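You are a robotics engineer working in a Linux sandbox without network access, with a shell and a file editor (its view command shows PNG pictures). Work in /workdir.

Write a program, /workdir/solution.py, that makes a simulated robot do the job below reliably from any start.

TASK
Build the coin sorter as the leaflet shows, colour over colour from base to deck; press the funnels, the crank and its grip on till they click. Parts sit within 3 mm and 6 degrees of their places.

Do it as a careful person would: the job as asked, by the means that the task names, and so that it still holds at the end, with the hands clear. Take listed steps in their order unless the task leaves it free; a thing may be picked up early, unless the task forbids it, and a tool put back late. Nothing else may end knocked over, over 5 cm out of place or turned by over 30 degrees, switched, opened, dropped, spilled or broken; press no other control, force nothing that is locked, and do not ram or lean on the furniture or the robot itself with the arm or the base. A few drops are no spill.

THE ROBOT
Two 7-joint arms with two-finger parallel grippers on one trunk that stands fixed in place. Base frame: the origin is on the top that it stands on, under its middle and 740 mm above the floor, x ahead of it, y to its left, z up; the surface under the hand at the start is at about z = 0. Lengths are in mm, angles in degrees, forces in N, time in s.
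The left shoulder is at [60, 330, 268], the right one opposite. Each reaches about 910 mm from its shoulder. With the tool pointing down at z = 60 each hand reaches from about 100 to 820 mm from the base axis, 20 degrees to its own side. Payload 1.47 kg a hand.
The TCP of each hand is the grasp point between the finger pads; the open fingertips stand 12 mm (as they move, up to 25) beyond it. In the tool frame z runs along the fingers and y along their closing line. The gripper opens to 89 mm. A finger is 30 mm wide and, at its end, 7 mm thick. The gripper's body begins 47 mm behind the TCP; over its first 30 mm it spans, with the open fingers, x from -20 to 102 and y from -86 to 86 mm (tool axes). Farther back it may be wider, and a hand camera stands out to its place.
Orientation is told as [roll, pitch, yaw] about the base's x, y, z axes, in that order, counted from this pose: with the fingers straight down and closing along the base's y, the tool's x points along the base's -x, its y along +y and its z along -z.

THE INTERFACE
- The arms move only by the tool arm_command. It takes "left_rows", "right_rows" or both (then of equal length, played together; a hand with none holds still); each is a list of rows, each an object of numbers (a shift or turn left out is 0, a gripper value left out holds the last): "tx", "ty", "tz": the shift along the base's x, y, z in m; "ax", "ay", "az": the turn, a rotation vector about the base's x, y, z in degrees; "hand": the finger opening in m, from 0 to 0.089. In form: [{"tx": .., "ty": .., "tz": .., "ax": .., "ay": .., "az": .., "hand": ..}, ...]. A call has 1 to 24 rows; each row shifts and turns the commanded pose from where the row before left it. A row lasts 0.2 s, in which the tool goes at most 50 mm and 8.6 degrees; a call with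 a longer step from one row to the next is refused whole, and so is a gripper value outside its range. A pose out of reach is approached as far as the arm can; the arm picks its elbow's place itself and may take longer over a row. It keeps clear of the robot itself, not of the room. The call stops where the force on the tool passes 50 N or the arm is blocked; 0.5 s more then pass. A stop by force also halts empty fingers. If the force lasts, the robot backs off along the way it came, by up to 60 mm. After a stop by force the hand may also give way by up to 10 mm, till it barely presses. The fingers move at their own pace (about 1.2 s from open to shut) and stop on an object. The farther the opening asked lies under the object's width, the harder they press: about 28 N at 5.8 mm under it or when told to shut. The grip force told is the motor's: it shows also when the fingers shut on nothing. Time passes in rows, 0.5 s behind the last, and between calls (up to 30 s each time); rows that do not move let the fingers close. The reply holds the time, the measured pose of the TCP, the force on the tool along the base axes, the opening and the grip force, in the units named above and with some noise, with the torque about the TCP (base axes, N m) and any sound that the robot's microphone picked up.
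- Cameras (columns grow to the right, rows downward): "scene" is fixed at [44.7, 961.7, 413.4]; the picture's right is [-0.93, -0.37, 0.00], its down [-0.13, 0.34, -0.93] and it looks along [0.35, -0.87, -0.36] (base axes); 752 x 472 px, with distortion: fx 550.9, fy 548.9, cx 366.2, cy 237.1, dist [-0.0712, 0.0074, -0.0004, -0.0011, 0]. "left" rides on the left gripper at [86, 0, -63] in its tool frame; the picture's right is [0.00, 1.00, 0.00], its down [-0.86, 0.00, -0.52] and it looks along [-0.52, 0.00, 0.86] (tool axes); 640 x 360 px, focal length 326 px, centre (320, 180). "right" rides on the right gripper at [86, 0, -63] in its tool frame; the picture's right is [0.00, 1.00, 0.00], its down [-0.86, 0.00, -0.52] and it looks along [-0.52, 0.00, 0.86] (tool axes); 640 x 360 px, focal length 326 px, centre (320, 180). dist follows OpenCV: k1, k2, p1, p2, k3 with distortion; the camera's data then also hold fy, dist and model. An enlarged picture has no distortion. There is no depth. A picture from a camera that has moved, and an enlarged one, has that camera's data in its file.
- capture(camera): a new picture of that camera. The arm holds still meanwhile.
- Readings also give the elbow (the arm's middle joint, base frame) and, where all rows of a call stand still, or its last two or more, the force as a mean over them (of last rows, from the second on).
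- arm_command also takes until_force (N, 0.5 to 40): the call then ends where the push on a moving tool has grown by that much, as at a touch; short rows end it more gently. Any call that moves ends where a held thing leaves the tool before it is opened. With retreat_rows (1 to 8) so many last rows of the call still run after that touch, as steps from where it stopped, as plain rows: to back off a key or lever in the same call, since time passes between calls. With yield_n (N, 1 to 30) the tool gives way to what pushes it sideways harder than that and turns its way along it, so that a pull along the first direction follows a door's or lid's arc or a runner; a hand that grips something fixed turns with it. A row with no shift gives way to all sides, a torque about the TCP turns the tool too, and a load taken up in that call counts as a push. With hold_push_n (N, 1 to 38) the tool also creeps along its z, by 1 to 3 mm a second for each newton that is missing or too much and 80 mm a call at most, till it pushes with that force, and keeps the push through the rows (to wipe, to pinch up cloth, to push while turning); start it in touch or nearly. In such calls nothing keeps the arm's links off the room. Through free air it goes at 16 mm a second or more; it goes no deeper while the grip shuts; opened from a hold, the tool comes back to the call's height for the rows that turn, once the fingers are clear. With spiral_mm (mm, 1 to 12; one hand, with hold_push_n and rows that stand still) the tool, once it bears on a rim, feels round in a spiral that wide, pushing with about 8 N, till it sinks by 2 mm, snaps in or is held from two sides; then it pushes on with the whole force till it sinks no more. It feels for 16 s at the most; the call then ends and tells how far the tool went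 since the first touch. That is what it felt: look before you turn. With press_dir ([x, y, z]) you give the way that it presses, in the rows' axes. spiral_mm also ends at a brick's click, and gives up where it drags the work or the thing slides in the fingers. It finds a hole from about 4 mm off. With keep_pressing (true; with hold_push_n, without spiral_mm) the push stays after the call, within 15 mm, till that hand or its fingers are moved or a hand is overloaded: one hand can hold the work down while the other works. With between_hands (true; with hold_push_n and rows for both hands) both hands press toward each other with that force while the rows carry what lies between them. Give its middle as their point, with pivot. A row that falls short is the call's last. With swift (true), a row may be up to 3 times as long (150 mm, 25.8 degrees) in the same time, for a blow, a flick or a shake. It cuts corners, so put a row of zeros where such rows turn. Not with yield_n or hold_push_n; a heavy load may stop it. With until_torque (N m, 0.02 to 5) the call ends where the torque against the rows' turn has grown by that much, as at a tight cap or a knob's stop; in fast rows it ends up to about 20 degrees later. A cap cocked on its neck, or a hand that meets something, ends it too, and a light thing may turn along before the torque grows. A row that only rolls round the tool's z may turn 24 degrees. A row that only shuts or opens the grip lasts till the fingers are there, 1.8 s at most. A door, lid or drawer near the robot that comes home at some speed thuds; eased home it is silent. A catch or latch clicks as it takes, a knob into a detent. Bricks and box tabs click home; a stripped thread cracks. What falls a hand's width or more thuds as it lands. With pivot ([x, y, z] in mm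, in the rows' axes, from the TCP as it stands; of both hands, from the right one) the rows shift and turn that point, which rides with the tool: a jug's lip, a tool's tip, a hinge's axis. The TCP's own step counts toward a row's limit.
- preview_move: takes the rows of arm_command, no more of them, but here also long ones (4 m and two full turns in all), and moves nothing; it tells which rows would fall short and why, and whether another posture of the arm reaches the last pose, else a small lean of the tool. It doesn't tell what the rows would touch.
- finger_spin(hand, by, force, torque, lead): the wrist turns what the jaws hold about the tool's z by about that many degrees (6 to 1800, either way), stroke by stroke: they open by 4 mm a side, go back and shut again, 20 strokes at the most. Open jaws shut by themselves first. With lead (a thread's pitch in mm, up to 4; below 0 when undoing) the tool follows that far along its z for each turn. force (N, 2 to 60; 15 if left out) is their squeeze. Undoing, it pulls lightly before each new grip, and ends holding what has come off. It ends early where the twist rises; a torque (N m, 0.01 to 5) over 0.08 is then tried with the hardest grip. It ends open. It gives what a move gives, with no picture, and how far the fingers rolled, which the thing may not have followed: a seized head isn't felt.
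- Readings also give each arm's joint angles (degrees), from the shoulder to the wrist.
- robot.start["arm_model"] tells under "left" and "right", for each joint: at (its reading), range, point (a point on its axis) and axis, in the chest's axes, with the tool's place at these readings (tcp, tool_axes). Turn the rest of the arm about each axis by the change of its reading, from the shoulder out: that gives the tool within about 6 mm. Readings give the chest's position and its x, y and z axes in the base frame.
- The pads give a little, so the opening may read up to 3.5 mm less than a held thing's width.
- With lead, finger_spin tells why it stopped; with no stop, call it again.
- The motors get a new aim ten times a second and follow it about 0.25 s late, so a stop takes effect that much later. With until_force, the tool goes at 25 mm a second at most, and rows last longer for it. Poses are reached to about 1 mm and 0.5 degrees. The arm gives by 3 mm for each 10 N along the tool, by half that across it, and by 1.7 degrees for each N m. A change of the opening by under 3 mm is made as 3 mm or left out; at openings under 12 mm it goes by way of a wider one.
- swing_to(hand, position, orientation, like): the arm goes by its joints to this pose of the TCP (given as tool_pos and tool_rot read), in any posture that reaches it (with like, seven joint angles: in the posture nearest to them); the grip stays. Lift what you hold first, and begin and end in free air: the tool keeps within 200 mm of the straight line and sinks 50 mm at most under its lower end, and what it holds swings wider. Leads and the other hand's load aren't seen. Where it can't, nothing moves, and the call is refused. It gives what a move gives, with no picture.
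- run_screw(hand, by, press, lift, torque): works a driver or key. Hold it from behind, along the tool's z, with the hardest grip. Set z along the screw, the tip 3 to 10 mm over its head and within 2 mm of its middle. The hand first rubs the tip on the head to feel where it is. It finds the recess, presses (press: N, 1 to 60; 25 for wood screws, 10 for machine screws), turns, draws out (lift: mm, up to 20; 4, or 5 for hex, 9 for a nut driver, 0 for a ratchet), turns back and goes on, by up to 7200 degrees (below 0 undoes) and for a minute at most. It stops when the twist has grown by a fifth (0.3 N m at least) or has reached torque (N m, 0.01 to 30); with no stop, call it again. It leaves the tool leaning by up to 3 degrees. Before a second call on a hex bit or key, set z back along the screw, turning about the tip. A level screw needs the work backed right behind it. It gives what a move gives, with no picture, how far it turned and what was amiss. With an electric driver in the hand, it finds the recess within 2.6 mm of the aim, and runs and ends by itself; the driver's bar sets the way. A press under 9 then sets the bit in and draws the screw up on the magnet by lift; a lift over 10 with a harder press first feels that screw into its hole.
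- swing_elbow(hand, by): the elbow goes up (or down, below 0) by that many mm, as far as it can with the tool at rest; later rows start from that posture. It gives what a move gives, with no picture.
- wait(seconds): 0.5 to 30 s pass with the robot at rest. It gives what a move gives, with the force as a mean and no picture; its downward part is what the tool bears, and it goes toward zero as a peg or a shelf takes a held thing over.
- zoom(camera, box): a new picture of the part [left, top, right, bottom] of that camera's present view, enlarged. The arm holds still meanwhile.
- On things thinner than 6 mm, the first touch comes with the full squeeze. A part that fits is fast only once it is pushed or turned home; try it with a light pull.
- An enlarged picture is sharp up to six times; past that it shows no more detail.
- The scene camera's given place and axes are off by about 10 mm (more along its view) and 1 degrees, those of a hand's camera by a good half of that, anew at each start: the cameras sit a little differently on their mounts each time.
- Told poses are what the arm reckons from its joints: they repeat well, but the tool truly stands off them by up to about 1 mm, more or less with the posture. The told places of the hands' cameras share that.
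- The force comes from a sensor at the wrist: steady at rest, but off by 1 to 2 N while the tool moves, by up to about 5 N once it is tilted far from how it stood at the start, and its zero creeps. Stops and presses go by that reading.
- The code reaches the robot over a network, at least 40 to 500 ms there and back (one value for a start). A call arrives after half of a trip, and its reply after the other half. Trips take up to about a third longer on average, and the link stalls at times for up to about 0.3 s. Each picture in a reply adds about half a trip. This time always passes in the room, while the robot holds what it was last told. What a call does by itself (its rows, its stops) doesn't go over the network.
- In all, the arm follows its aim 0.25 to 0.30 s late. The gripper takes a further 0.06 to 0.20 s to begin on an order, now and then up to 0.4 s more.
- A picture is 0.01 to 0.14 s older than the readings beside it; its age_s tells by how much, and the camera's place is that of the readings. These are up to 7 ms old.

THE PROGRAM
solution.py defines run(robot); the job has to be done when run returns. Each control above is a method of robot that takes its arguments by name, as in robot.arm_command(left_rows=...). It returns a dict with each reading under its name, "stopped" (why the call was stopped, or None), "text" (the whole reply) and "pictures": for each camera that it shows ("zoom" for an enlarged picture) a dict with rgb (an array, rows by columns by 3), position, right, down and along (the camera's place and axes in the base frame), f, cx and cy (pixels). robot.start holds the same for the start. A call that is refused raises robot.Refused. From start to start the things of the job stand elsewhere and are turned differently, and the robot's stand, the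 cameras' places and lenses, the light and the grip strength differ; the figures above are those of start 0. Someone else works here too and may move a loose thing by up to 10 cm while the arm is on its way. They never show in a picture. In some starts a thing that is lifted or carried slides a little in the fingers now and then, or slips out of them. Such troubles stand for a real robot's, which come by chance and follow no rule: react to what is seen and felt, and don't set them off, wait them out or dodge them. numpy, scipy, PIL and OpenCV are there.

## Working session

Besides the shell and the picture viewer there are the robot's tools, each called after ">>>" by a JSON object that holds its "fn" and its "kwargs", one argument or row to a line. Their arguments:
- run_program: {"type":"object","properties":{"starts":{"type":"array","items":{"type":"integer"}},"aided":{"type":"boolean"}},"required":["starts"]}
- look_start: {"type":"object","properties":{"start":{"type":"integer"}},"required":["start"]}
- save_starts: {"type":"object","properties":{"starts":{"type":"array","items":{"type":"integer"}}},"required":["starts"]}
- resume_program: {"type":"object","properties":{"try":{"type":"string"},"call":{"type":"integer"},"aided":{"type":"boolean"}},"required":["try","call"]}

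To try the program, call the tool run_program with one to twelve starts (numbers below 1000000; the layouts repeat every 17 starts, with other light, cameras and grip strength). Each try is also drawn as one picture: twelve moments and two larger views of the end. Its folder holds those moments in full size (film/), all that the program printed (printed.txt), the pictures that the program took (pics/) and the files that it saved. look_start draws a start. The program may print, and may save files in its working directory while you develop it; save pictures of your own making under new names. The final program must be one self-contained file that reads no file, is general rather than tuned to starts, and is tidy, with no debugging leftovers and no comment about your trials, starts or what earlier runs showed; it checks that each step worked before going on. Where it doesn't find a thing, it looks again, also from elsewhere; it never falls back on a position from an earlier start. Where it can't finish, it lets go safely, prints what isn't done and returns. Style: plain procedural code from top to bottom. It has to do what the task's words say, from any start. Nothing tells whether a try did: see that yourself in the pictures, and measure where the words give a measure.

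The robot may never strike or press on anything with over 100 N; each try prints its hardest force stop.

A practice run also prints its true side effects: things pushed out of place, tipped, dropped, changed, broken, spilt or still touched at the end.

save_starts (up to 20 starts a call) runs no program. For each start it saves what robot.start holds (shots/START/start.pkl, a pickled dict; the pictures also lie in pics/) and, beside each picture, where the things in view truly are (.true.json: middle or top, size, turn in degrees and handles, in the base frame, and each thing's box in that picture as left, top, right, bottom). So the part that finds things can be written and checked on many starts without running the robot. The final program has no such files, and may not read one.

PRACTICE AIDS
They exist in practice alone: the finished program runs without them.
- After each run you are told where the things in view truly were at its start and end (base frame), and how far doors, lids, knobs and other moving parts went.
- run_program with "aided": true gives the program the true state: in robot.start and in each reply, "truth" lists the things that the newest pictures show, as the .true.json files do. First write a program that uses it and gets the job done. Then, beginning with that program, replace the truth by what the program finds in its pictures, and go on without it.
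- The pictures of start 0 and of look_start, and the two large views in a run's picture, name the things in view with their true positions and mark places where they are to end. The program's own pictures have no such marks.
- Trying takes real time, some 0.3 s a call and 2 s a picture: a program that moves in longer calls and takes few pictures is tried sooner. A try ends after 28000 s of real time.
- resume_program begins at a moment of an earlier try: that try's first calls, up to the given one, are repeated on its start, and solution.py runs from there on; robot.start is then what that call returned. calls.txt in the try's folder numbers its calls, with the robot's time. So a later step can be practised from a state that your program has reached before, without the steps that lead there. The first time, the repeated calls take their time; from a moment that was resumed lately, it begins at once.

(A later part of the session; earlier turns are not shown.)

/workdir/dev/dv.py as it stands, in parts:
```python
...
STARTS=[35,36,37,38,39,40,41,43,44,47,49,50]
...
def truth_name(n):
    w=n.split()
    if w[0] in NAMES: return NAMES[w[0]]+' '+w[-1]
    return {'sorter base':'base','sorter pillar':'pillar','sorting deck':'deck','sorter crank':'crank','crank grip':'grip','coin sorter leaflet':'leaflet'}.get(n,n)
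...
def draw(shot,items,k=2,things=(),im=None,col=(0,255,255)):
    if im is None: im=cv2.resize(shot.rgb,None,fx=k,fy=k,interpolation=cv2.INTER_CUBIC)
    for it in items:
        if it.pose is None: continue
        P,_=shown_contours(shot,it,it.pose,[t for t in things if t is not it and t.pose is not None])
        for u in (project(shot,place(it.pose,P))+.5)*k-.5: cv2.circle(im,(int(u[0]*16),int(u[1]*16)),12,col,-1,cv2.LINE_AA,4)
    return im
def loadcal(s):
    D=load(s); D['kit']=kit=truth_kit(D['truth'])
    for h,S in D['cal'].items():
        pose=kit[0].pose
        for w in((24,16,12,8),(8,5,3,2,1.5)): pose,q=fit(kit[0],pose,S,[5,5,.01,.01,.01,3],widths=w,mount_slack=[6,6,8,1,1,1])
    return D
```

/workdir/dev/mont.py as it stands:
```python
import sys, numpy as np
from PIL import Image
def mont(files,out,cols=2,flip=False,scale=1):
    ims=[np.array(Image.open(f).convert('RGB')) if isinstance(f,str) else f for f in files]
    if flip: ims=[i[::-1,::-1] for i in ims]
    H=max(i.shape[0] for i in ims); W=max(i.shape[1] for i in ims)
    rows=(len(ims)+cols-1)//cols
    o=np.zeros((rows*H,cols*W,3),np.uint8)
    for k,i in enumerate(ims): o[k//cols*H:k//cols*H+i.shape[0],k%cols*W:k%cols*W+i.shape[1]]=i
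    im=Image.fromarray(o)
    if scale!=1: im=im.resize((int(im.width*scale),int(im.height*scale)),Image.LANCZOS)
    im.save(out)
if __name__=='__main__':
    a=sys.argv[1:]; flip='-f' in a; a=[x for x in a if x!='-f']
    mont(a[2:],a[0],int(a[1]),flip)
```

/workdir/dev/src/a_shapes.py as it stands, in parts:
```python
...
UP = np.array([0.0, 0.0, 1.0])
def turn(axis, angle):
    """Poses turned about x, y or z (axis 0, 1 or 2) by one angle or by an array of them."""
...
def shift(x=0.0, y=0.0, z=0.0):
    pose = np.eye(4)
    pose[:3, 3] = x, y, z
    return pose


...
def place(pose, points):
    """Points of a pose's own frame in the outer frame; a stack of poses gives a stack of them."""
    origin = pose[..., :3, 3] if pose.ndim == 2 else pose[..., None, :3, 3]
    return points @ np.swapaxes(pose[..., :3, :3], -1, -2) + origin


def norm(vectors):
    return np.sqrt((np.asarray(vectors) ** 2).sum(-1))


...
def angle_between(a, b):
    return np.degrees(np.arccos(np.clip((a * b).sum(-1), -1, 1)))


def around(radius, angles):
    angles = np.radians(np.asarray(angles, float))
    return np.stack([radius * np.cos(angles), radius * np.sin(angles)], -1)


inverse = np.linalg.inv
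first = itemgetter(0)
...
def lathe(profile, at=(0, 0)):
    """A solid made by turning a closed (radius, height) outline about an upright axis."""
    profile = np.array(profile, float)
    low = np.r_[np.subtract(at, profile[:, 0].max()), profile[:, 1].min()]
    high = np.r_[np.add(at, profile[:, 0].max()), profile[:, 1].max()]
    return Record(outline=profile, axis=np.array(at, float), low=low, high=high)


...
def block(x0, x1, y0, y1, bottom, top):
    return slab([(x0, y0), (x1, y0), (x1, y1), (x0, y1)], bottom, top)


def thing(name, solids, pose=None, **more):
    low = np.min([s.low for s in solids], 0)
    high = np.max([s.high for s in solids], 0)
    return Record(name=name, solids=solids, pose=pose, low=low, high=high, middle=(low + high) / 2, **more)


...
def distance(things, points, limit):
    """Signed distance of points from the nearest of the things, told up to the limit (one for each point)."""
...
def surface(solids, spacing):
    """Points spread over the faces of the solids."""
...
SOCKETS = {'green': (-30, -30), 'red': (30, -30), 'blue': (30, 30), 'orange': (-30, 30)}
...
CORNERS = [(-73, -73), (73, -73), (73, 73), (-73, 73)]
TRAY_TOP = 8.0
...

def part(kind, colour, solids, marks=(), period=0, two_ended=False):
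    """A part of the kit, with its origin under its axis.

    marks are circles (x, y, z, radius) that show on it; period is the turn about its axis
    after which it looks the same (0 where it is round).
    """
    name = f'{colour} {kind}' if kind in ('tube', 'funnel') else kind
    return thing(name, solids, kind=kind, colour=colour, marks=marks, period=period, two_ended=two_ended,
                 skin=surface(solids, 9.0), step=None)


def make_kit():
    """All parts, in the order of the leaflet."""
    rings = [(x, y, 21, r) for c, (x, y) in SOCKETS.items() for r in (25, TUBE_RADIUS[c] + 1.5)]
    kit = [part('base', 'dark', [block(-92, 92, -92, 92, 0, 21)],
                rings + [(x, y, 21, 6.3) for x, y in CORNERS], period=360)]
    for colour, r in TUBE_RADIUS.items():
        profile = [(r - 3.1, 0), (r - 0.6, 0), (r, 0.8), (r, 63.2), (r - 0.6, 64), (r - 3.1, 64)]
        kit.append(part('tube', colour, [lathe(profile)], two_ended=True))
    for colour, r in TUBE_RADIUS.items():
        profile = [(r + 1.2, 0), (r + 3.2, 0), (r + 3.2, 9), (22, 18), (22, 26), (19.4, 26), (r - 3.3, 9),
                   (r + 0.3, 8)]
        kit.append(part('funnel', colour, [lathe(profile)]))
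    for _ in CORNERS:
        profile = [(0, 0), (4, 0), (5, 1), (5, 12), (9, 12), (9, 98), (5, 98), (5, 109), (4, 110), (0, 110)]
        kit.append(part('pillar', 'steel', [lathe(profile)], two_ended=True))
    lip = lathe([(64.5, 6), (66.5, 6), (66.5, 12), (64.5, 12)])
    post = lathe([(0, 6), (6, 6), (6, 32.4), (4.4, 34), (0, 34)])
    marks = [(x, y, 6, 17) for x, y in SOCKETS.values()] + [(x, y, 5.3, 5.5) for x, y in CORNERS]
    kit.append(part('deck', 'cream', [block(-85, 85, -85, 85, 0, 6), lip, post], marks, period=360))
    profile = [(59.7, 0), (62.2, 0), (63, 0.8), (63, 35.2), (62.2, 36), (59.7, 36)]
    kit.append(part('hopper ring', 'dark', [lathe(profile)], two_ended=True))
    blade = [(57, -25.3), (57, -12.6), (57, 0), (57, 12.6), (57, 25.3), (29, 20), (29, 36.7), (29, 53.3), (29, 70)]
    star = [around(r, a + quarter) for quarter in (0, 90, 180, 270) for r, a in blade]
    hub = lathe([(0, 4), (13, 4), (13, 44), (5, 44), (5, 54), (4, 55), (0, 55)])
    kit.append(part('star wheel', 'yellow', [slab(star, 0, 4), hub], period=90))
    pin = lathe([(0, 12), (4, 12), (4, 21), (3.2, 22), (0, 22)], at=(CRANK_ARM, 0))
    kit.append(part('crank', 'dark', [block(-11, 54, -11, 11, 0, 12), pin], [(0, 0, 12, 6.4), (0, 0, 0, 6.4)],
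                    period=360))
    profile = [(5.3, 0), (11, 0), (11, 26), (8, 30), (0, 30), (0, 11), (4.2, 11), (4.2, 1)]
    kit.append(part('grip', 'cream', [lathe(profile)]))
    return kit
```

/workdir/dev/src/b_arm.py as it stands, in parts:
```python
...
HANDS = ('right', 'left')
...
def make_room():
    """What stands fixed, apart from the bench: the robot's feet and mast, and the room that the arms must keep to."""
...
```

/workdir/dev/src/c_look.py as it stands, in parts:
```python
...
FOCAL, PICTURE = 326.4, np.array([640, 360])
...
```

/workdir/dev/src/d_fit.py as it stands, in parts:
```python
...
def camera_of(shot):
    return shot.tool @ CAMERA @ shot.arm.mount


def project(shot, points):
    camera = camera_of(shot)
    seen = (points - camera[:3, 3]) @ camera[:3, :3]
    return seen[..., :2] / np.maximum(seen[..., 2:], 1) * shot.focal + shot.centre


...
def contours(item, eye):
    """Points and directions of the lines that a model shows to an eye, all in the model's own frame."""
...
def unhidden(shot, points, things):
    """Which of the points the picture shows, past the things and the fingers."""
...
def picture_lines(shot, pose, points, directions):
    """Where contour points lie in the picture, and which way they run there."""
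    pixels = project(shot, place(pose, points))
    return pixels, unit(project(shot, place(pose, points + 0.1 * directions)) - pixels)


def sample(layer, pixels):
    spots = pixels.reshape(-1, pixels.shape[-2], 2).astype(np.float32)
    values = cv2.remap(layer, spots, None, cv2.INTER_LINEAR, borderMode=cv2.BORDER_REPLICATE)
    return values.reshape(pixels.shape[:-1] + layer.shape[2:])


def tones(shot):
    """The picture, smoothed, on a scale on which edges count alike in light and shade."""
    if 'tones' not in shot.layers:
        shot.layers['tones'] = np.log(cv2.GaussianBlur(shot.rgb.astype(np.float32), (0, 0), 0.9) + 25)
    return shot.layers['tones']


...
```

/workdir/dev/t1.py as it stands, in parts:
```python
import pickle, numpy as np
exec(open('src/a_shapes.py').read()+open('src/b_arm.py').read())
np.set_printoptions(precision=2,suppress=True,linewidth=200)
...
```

View /tmp/a.png

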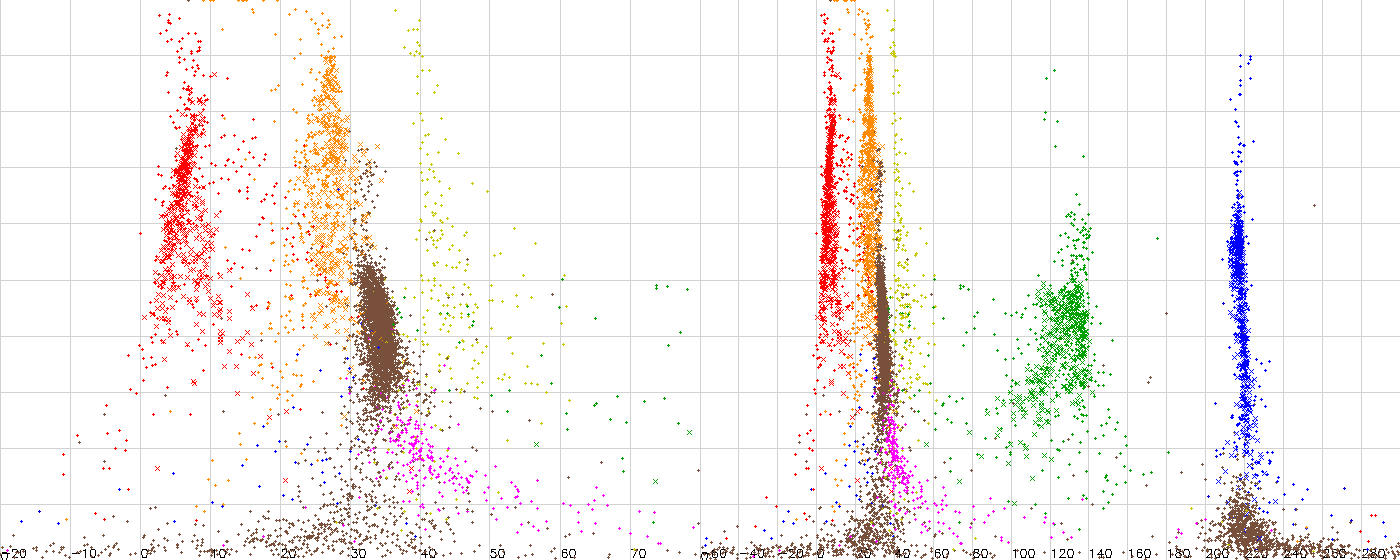

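```bash
cd /workdir/dev && python - <<'E'
s=open('src/a_shapes.py').read()
a=s.index('def part(kind'); b=s.index('def make_kit')
s=s[:a]+'''def part(kind, colour, solids, rests, marks=(), paint=None, period=0, two_ended=False):
    """A part of the kit, with its origin under its axis.

    rests are the angles at which it may lean as it lies about, the likeliest first; marks are circles
    (x, y, z, radius) that show on it; paint holds points of it by their colour; period is the turn about
    its axis after which it looks the same (0 where it is round).
    """
    name = f'{colour} {kind}' if kind in ('tube', 'funnel') else kind
    skin = surface(solids, 9.0)
    paint = paint or {colour: skin[np.random.default_rng(0).permutation(len(skin))[:24]]}
    return thing(name, solids, kind=kind, colour=colour, rests=rests, marks=marks, paint=paint, period=period,
                 two_ended=two_ended, skin=skin, step=None)


def painted_rings(radius, height):
    return {colour: np.c_[xy + around(radius, np.arange(0, 360, 45)), np.full(8, height)]
            for colour, xy in SOCKETS.items()}


def make_leaflet():
    sheet = block(0, 3, -210, 210, 0, 325)
    paper = {'cream': np.array([(0, y, 4) for y in range(-200, 201, 20)], float)}
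    return part('leaflet', 'cream', [sheet], [35], paint=paper, period=360)


'''+s[b:]
s=s.replace("""[block(-92, 92, -92, 92, 0, 21)],
                rings + [(x, y, 21, 6.3) for x, y in CORNERS], period=360)]""","""[block(-92, 92, -92, 92, 0, 21)], [0],
                rings + [(x, y, 21, 6.3) for x, y in CORNERS], painted_rings(21, 21), period=360)]""")
s=s.replace("part('tube', colour, [lathe(profile)], two","part('tube', colour, [lathe(profile)], [0, 90], two")
s=s.replace("part('funnel', colour, [lathe(profile)])","part('funnel', colour, [lathe(profile)], [0, 18, 180, 75])")
s=s.replace("part('pillar', 'steel', [lathe(profile)], two","part('pillar', 'steel', [lathe(profile)], [0, 90], two")
s=s.replace("lip, post], marks, period=360))","lip, post], [0], marks,\n                    painted_rings(15.5, 6), period=360))")
s=s.replace("part('hopper ring', 'dark', [lathe(profile)], two","part('hopper ring', 'dark', [lathe(profile)], [0], two")
s=s.replace("hub], period=90","hub], [0, 135], period=90")
s=s.replace("pin], [(0, 0, 12, 6.4), (0, 0, 0, 6.4)],\n                    period=360))","pin], [0, 90, -90, 180],\n                    [(0, 0, 12, 6.4), (0, 0, 0, 6.4)], period=360))")
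s=s.replace("part('grip', 'cream', [lathe(profile)])","part('grip', 'cream', [lathe(profile)], [90, 0, 180])")
s=s.replace("""    sheet = block(0, 3, -210, 210, 0, 325)
    paper = {'cream': np.array([(0, y, 4) for y in range(-200, 201, 20)], float)}""","""    sheet = block(-210, 210, -3, 0, 0, 325)
    paper = {'cream': np.array([(x, 0, 4) for x in range(-200, 201, 20)], float)}""")
open('src/a_shapes.py','w').write(s)
E
cat > src/e_find.py <<'E'
# ---------------------------------------------------------------- finding things

BENCH = np.array([(-60.0, -450.0), (700.0, 660.0)])
# For each colour, the ramps of hue, saturation and brightness within which a pixel counts as it.
COLOURS = {
    'red': ((-30, -12, 12, 19), (0.15, 0.3, 9, 10), (0.1, 0.2, 9, 10)),
    'orange': ((12, 19, 28.5, 32), (0.25, 0.42, 9, 10), (0.15, 0.3, 9, 10)),
    'yellow': ((35.5, 39.5, 56, 70), (0.25, 0.38, 9, 10), (0.2, 0.4, 9, 10)),
    'green': ((60, 90, 150, 165), (0.1, 0.22, 9, 10), (0.08, 0.16, 9, 10)),
    'blue': ((180, 200, 235, 255), (0.12, 0.25, 9, 10), (0.08, 0.16, 9, 10)),
    'wood': ((27, 30.5, 38, 42), (0.2, 0.3, 0.62, 0.75), (0.4, 0.6, 9, 10)),
    'cream': ((-99, -98, 998, 999), (-2, -1, 0.27, 0.38), (0.65, 1.0, 9, 10)),
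    'dark': ((-99, -98, 998, 999), (-2, -1, 0.3, 0.55), (-2, -1, 0.6, 1.6)),
    'steel': ((-99, -98, 998, 999), (-2, -1, 0.45, 0.7), (-2, -1, 9, 10)),
}


def balance_white(arm, shots):
    """Set a camera's colour gains by the bench's wood, which fills most of the pictures."""
    spots = np.mgrid[100:550:10, -400:600:10, 0:1].reshape(3, -1).T
    pixels = np.vstack([sample(shot.rgb, project(shot, spots[unhidden(shot, spots, [])])) for shot in shots]) + 1.0
    tint = np.log(pixels / pixels[:, 1:2])
    warmth = tint[:, 0] - tint[:, 2]
    arm.gains = np.exp([0.19, 0, -0.33] - np.median(tint[warmth > np.median(warmth)], 0))


def colour_layer(shot, colour):
    """How well each pixel fits a colour, from 0 to 1."""
    if 'hsv' not in shot.layers:
        balanced = cv2.GaussianBlur(shot.rgb, (0, 0), 1) * shot.arm.gains
        hsv = cv2.cvtColor(balanced.astype(np.float32), cv2.COLOR_RGB2HSV)
        shot.layers['hsv'] = (hsv[..., 0] + 60) % 360 - 60, hsv[..., 1], hsv[..., 2] / 140
    if colour not in shot.layers:
        fits = [np.interp(values, ramp, (0, 1, 1, 0)) for values, ramp in zip(shot.layers['hsv'], COLOURS[colour])]
        shot.layers[colour] = np.prod(fits, 0).astype(np.float32)
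    return shot.layers[colour]


def edge_layers(shot, reach):
    """For each of eight directions, how clear an edge runs that way within reach of each pixel."""
    if ('edges', reach) not in shot.layers:
        dx, dy = (cv2.Sobel(tones(shot), cv2.CV_32F, *order_, scale=1 / 8) for order_ in ((1, 0), (0, 1)))
        slopes = np.array([norm(dx * s - dy * c) for c, s in around(1, np.arange(8) * 22.5)], np.float32)
        clear = np.clip((slopes - 1.5 * np.roll(slopes, 4, 0) - 0.015) / 0.05, 0, 1)
        kernel = cv2.getStructuringElement(cv2.MORPH_ELLIPSE, (2 * reach + 1,) * 2)
        shot.layers['edges', reach] = np.array([(cv2.dilate(layer, kernel) * 255).astype(np.uint8) for layer in clear])
    return shot.layers['edges', reach]


def open_view(shot, things):
    """1 at the pixels that neither the fingers nor the things cover."""
    mask = np.zeros(PICTURE[::-1], np.uint8)
    mask[2:-2, 2:-2] = 1
    for item in [shot.fingers, *things]:
        for solid in item.solids:
            corners = place(item.pose, surface([solid], 25.0))
            corners = corners[place(inverse(camera_of(shot)), corners)[:, 2] > 30]
            if len(corners) > 2:
                cv2.fillConvexPoly(mask, cv2.convexHull(project(shot, corners).astype(np.int32)), 0)
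    return mask


def pixel_numbers(shot, points, shifts):
    """The number of the pixel under each point, for each shift of them all; those outside fall on the border."""
    camera = camera_of(shot)
    seen = ((points - camera[:3, 3]) @ camera[:3, :3]).T.astype(np.float32)
    seen = seen[:, None] + (shifts @ camera[:3, :3]).T.astype(np.float32)[..., None]
    scale = np.float32(shot.focal) / np.maximum(seen[2], 1)
    column, row = (np.clip(seen[k] * scale + np.float32(shot.centre[k] + 0.5), 0, PICTURE[k] - 1) for k in (0, 1))
    return row.astype(np.int32) * PICTURE[0] + column.astype(np.int32)


def resting_poses(item, leans):
    """The poses in which a thing may lie on the bench, with its middle over the origin."""
    poses = []
    for lean in leans:
        level = lean % 180 == 0
        period = item.period if level else 180 if item.two_ended else 360
        for yaw in np.arange(0, period or 1, 10 if item.period else 15):
            pose = turn(2, yaw) @ turn(0, lean)
            middle = place(pose, item.middle)
            poses.append(shift(-middle[0], -middle[1], -place(pose, item.skin)[:, 2].min()) @ pose)
    return poses


def guesses(item, shots, things, area, leans, heights):
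    """Poses within an area in which the thing's contours and colours roughly fit the pictures, the best first."""
    pixel_sizes = [norm(camera_of(shot)[:3, 3] * UP) / shot.focal for shot in shots]
    grain = max(norm(item.high - item.low) / 64, min(pixel_sizes))
    steps = np.arange(-23, 24, 2) * grain
    grid = np.stack(np.meshgrid(steps, steps, heights), -1).reshape(-1, 3)
    covers = [other for other in things if other.name != 'base']
    masks = [open_view(shot, covers).ravel() for shot in shots]
    edges = [edge_layers(shot, max(1, round(1.6 * grain / size))).reshape(8, -1)
             for shot, size in zip(shots, pixel_sizes)]
    poses, found = resting_poses(item, leans), []
    for x, y in np.mgrid[tuple(slice(low + 24 * grain, high + 24 * grain, 48 * grain)
                               for low, high in area.T)].reshape(2, -1).T:
        shifts = grid + (x, y, 0)
        shifts = shifts[distance(things, shifts + 6 * UP, 5.0) > 0]
        views = [view for view in zip(shots, masks, edges) if len(shifts) and shows_colour(item, *view[:2], shifts)]
        for pose in poses if views else ():
            score, spot = best_shift(item, pose, views, shifts)
            found.append((score, shift(*spot) @ pose))
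    return sorted((guess for guess in found if guess[0] > 0.1), key=first, reverse=True)


def shows_colour(item, shot, mask, shifts):
    """Whether the picture has enough of the thing's colour at any of these places to be worth a search."""
    colour, points = next(iter(item.paint.items()))
    span = norm(item.middle - points).max()
    spots = np.mgrid[-1:1.1:0.5, -1:1.1:0.5, 0:1].reshape(3, -1).T * span + item.middle[2] * UP
    pixels = pixel_numbers(shot, spots, shifts[::3])
    return (colour_layer(shot, colour).ravel()[pixels] * mask[pixels] > 0.6).mean() > 0.001


def best_shift(item, pose, views, shifts):
    """The best of the shifts of a pose, and its score."""
    painted, counted = np.zeros((2, len(item.paint), len(shifts)))
    for shot, mask, _ in views:
        for k, (colour, points) in enumerate(item.paint.items()):
            pixels = pixel_numbers(shot, place(pose, points), shifts)
            painted[k] += (colour_layer(shot, colour).ravel()[pixels] * mask[pixels]).sum(1)
            counted[k] += mask[pixels].sum(1)
    painted = (painted / (counted + 2)).mean(0)
    likely = painted > max(0.25, 0.6 * painted.max())
    if not likely.any():
        return 0, shifts[0]
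    shifts, lined, counted = shifts[likely], 0, 0
    there = shift(*shifts.mean(0)) @ pose
    for shot, mask, edges in views:
        points, directions = contours(item, place(inverse(there), camera_of(shot)[:3, 3]))
        points, directions = (values[::len(points) // 50 + 1] for values in (points, directions))
        along = picture_lines(shot, there, points, directions)[1]
        way = np.round(np.arctan2(along[:, 1], along[:, 0]) * 8 / np.pi).astype(int) % 8
        pixels = pixel_numbers(shot, place(pose, points), shifts)
        lined += (edges[way, pixels] * mask[pixels]).mean(1) / 255
        counted += mask[pixels].mean(1)
    scores = lined / (counted + 0.25) * np.sqrt(painted[likely])
    return scores.max(), shifts[scores.argmax()]


def paint_match(item, pose, shots, things=()):
    """How well the colours in the pictures fit the thing in this pose, from 0 to 1."""
    matches = []
    for colour, points in item.paint.items():
        points = place(pose, points)
        values = [sample(colour_layer(shot, colour), project(shot, points))[unhidden(shot, points, things)]
                  for shot in shots]
        matches.append(np.concatenate(values))
    return np.mean([values.mean() for values in matches if len(values)] or [0])


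def settle(item, pose, shots, things, widths=(5, 3, 2, 1.5)):
    """Fit a thing that lies about: level, unless it fits clearly better when tilted. Gives (quality, pose)."""
    level, level_share = fit(item, pose, shots, [6, 6, 4, 0.05, 0.05, 10], things, widths=widths)
    tilted, tilted_share = fit(item, level, shots, [4, 4, 4, 10, 10, 5], things, widths=widths)
    pose, share = (tilted, tilted_share) if tilted_share > level_share + 0.08 else (level, level_share)
    return share * min(1, paint_match(item, pose, shots, things) / 0.6), pose


def find(item, shots, things, area=BENCH, leans=None, heights=(0, TRAY_TOP)):
    """The quality and the pose of the thing's best fit among those that lie free of the other things."""
    results, tried = [(0.0, None)], []
    grain = norm(item.high - item.low) / 64
    for score, pose in guesses(item, shots, things, area, item.rests if leans is None else leans, heights):
        middle = place(pose, item.middle)
        alike = [other for other in tried if norm(place(other, item.middle) - middle) < 20 * grain]
        if len(alike) > 3 or any(np.abs(other - pose)[:3, :3].max() < 0.4 for other in alike):
            continue
        if len(tried) == 10 or score < 0.6 * max(results, key=first)[0]:
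            break
        tried.append(pose)
        if grain > 2:
            pose = fit(item, pose, shots, [12, 12, 4, 0.05, 0.05, 8], things, widths=(12, 8, 6))[0]
        quality, pose = settle(item, pose, shots, things)
        if distance(things, place(pose, item.skin), 0.0).min() > -3:
            results.append((quality, pose))
    return max(results, key=first)
E
cat >> dv.py <<'E'
def prep(s):
    D=loadcal(s)
    for h in HANDS: balance_white(D['arms'][h],[x for x in D['survey'] if x.arm.name==h])
    return D
def err(p,pose,truth):
    c=place(pose,p.middle); T=[t for t in truth if truth_name(t['name'])==p.name]
    if not T: return f'at {c.round()} ax{pose[:3,2].round(1)}'
    t=min(T,key=lambda t:norm(c-t['centre'])); d=c-t['centre']
    tl=angle_between(pose[:3,2],UP); yw=(np.degrees(np.arctan2(pose[1,0],pose[0,0]))-t['yaw']+p.period/2)%p.period-p.period/2 if p.period else 0
    return ('BAD' if norm(d)>4 else '')+f"{d.round(0).astype(int)}"+(f" t{tl:.0f}/{t['tilt']}" if tl>2 or t['tilt'] else '')+(f' y{yw:.0f}' if abs(yw)>1.5 else '')
E
cat > t6.py <<'E'
from dv import *
for s in [int(a) for a in sys.argv[1:]] or STARTS:
    D=prep(s); kit=make_kit(); L=make_leaflet(); known=make_room()[:3]; S=D['survey']; out=[]; t0=time.time()
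    rank=['leaflet','base','deck','hopper ring','star wheel','funnel','tube','pillar','crank','grip']
    for p in sorted([L]+kit,key=lambda p:rank.index(p.kind)):
        t=time.time(); q,pose=find(p,S,known,leans=p.rests[:1] if p.kind in('pillar','crank','star wheel') else None,heights=(20,) if p.kind=='deck' else (0,8))
        p.pose=pose
        out.append(f"{p.name.replace(' ','')[:7]} {q:.2f} {err(p,pose,D['truth']) if pose is not None else None}"+(f' {time.time()-t:.0f}s' if time.time()-t>2 else ''))
        if pose is not None and q>.2: known.append(p)
    print(s,f'{time.time()-t0:.0f}s','; '.join(out))
    mont([draw(x,known[3:],things=known) for x in S],f'/tmp/s{s}.png',2,scale=.6)
E
python t6.py 40
```

```text
40 78s leaflet 0.65 BAD[-2 -3 11] t35/0 y179 3s; base 0.55 [ 0  0 -3] 3s; deck 0.63 [-1  0 -2]; hopperr 0.45 [ 0 -3 -3] 2s; starwhe 0.54 [-2 -1 -1]; greenfu 0.50 [ 1  0 -2] 3s; redfunn 0.57 BAD[-2 -2  4] t10/0 3s; bluefun 0.59 [ 0 -1  1] t13/16 3s; orangef 0.57 BAD[-2 -1  4] t9/0 7s; greentu 0.64 [ 0 -1  2]; redtube 0.68 [ 0 -1  3]; bluetub 0.79 [ 0 -1 -1] t86/90; oranget 0.57 BAD[ 0 -4 -2] 2s; pillar 0.68 [0 0 2] 2s; pillar 0.64 [0 0 2] 2s; pillar 0.57 [ 0  1 -2] 2s; pillar 0.53 [0 0 0] 2s; crank 0.72 BAD[ 0 58 -4] t22/0 y-119 24s; grip 0.60 BAD[ 67 174   4] t90/90 14s
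```

```bash
cd /workdir/dev && ls src && ls -la /tmp/s40.png
```

```text
a_shapes.py
b_arm.py
c_look.py
d_fit.py
e_find.py
-rw-r--r-- 1 agent agent 3245291 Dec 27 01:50 /tmp/s40.png
```

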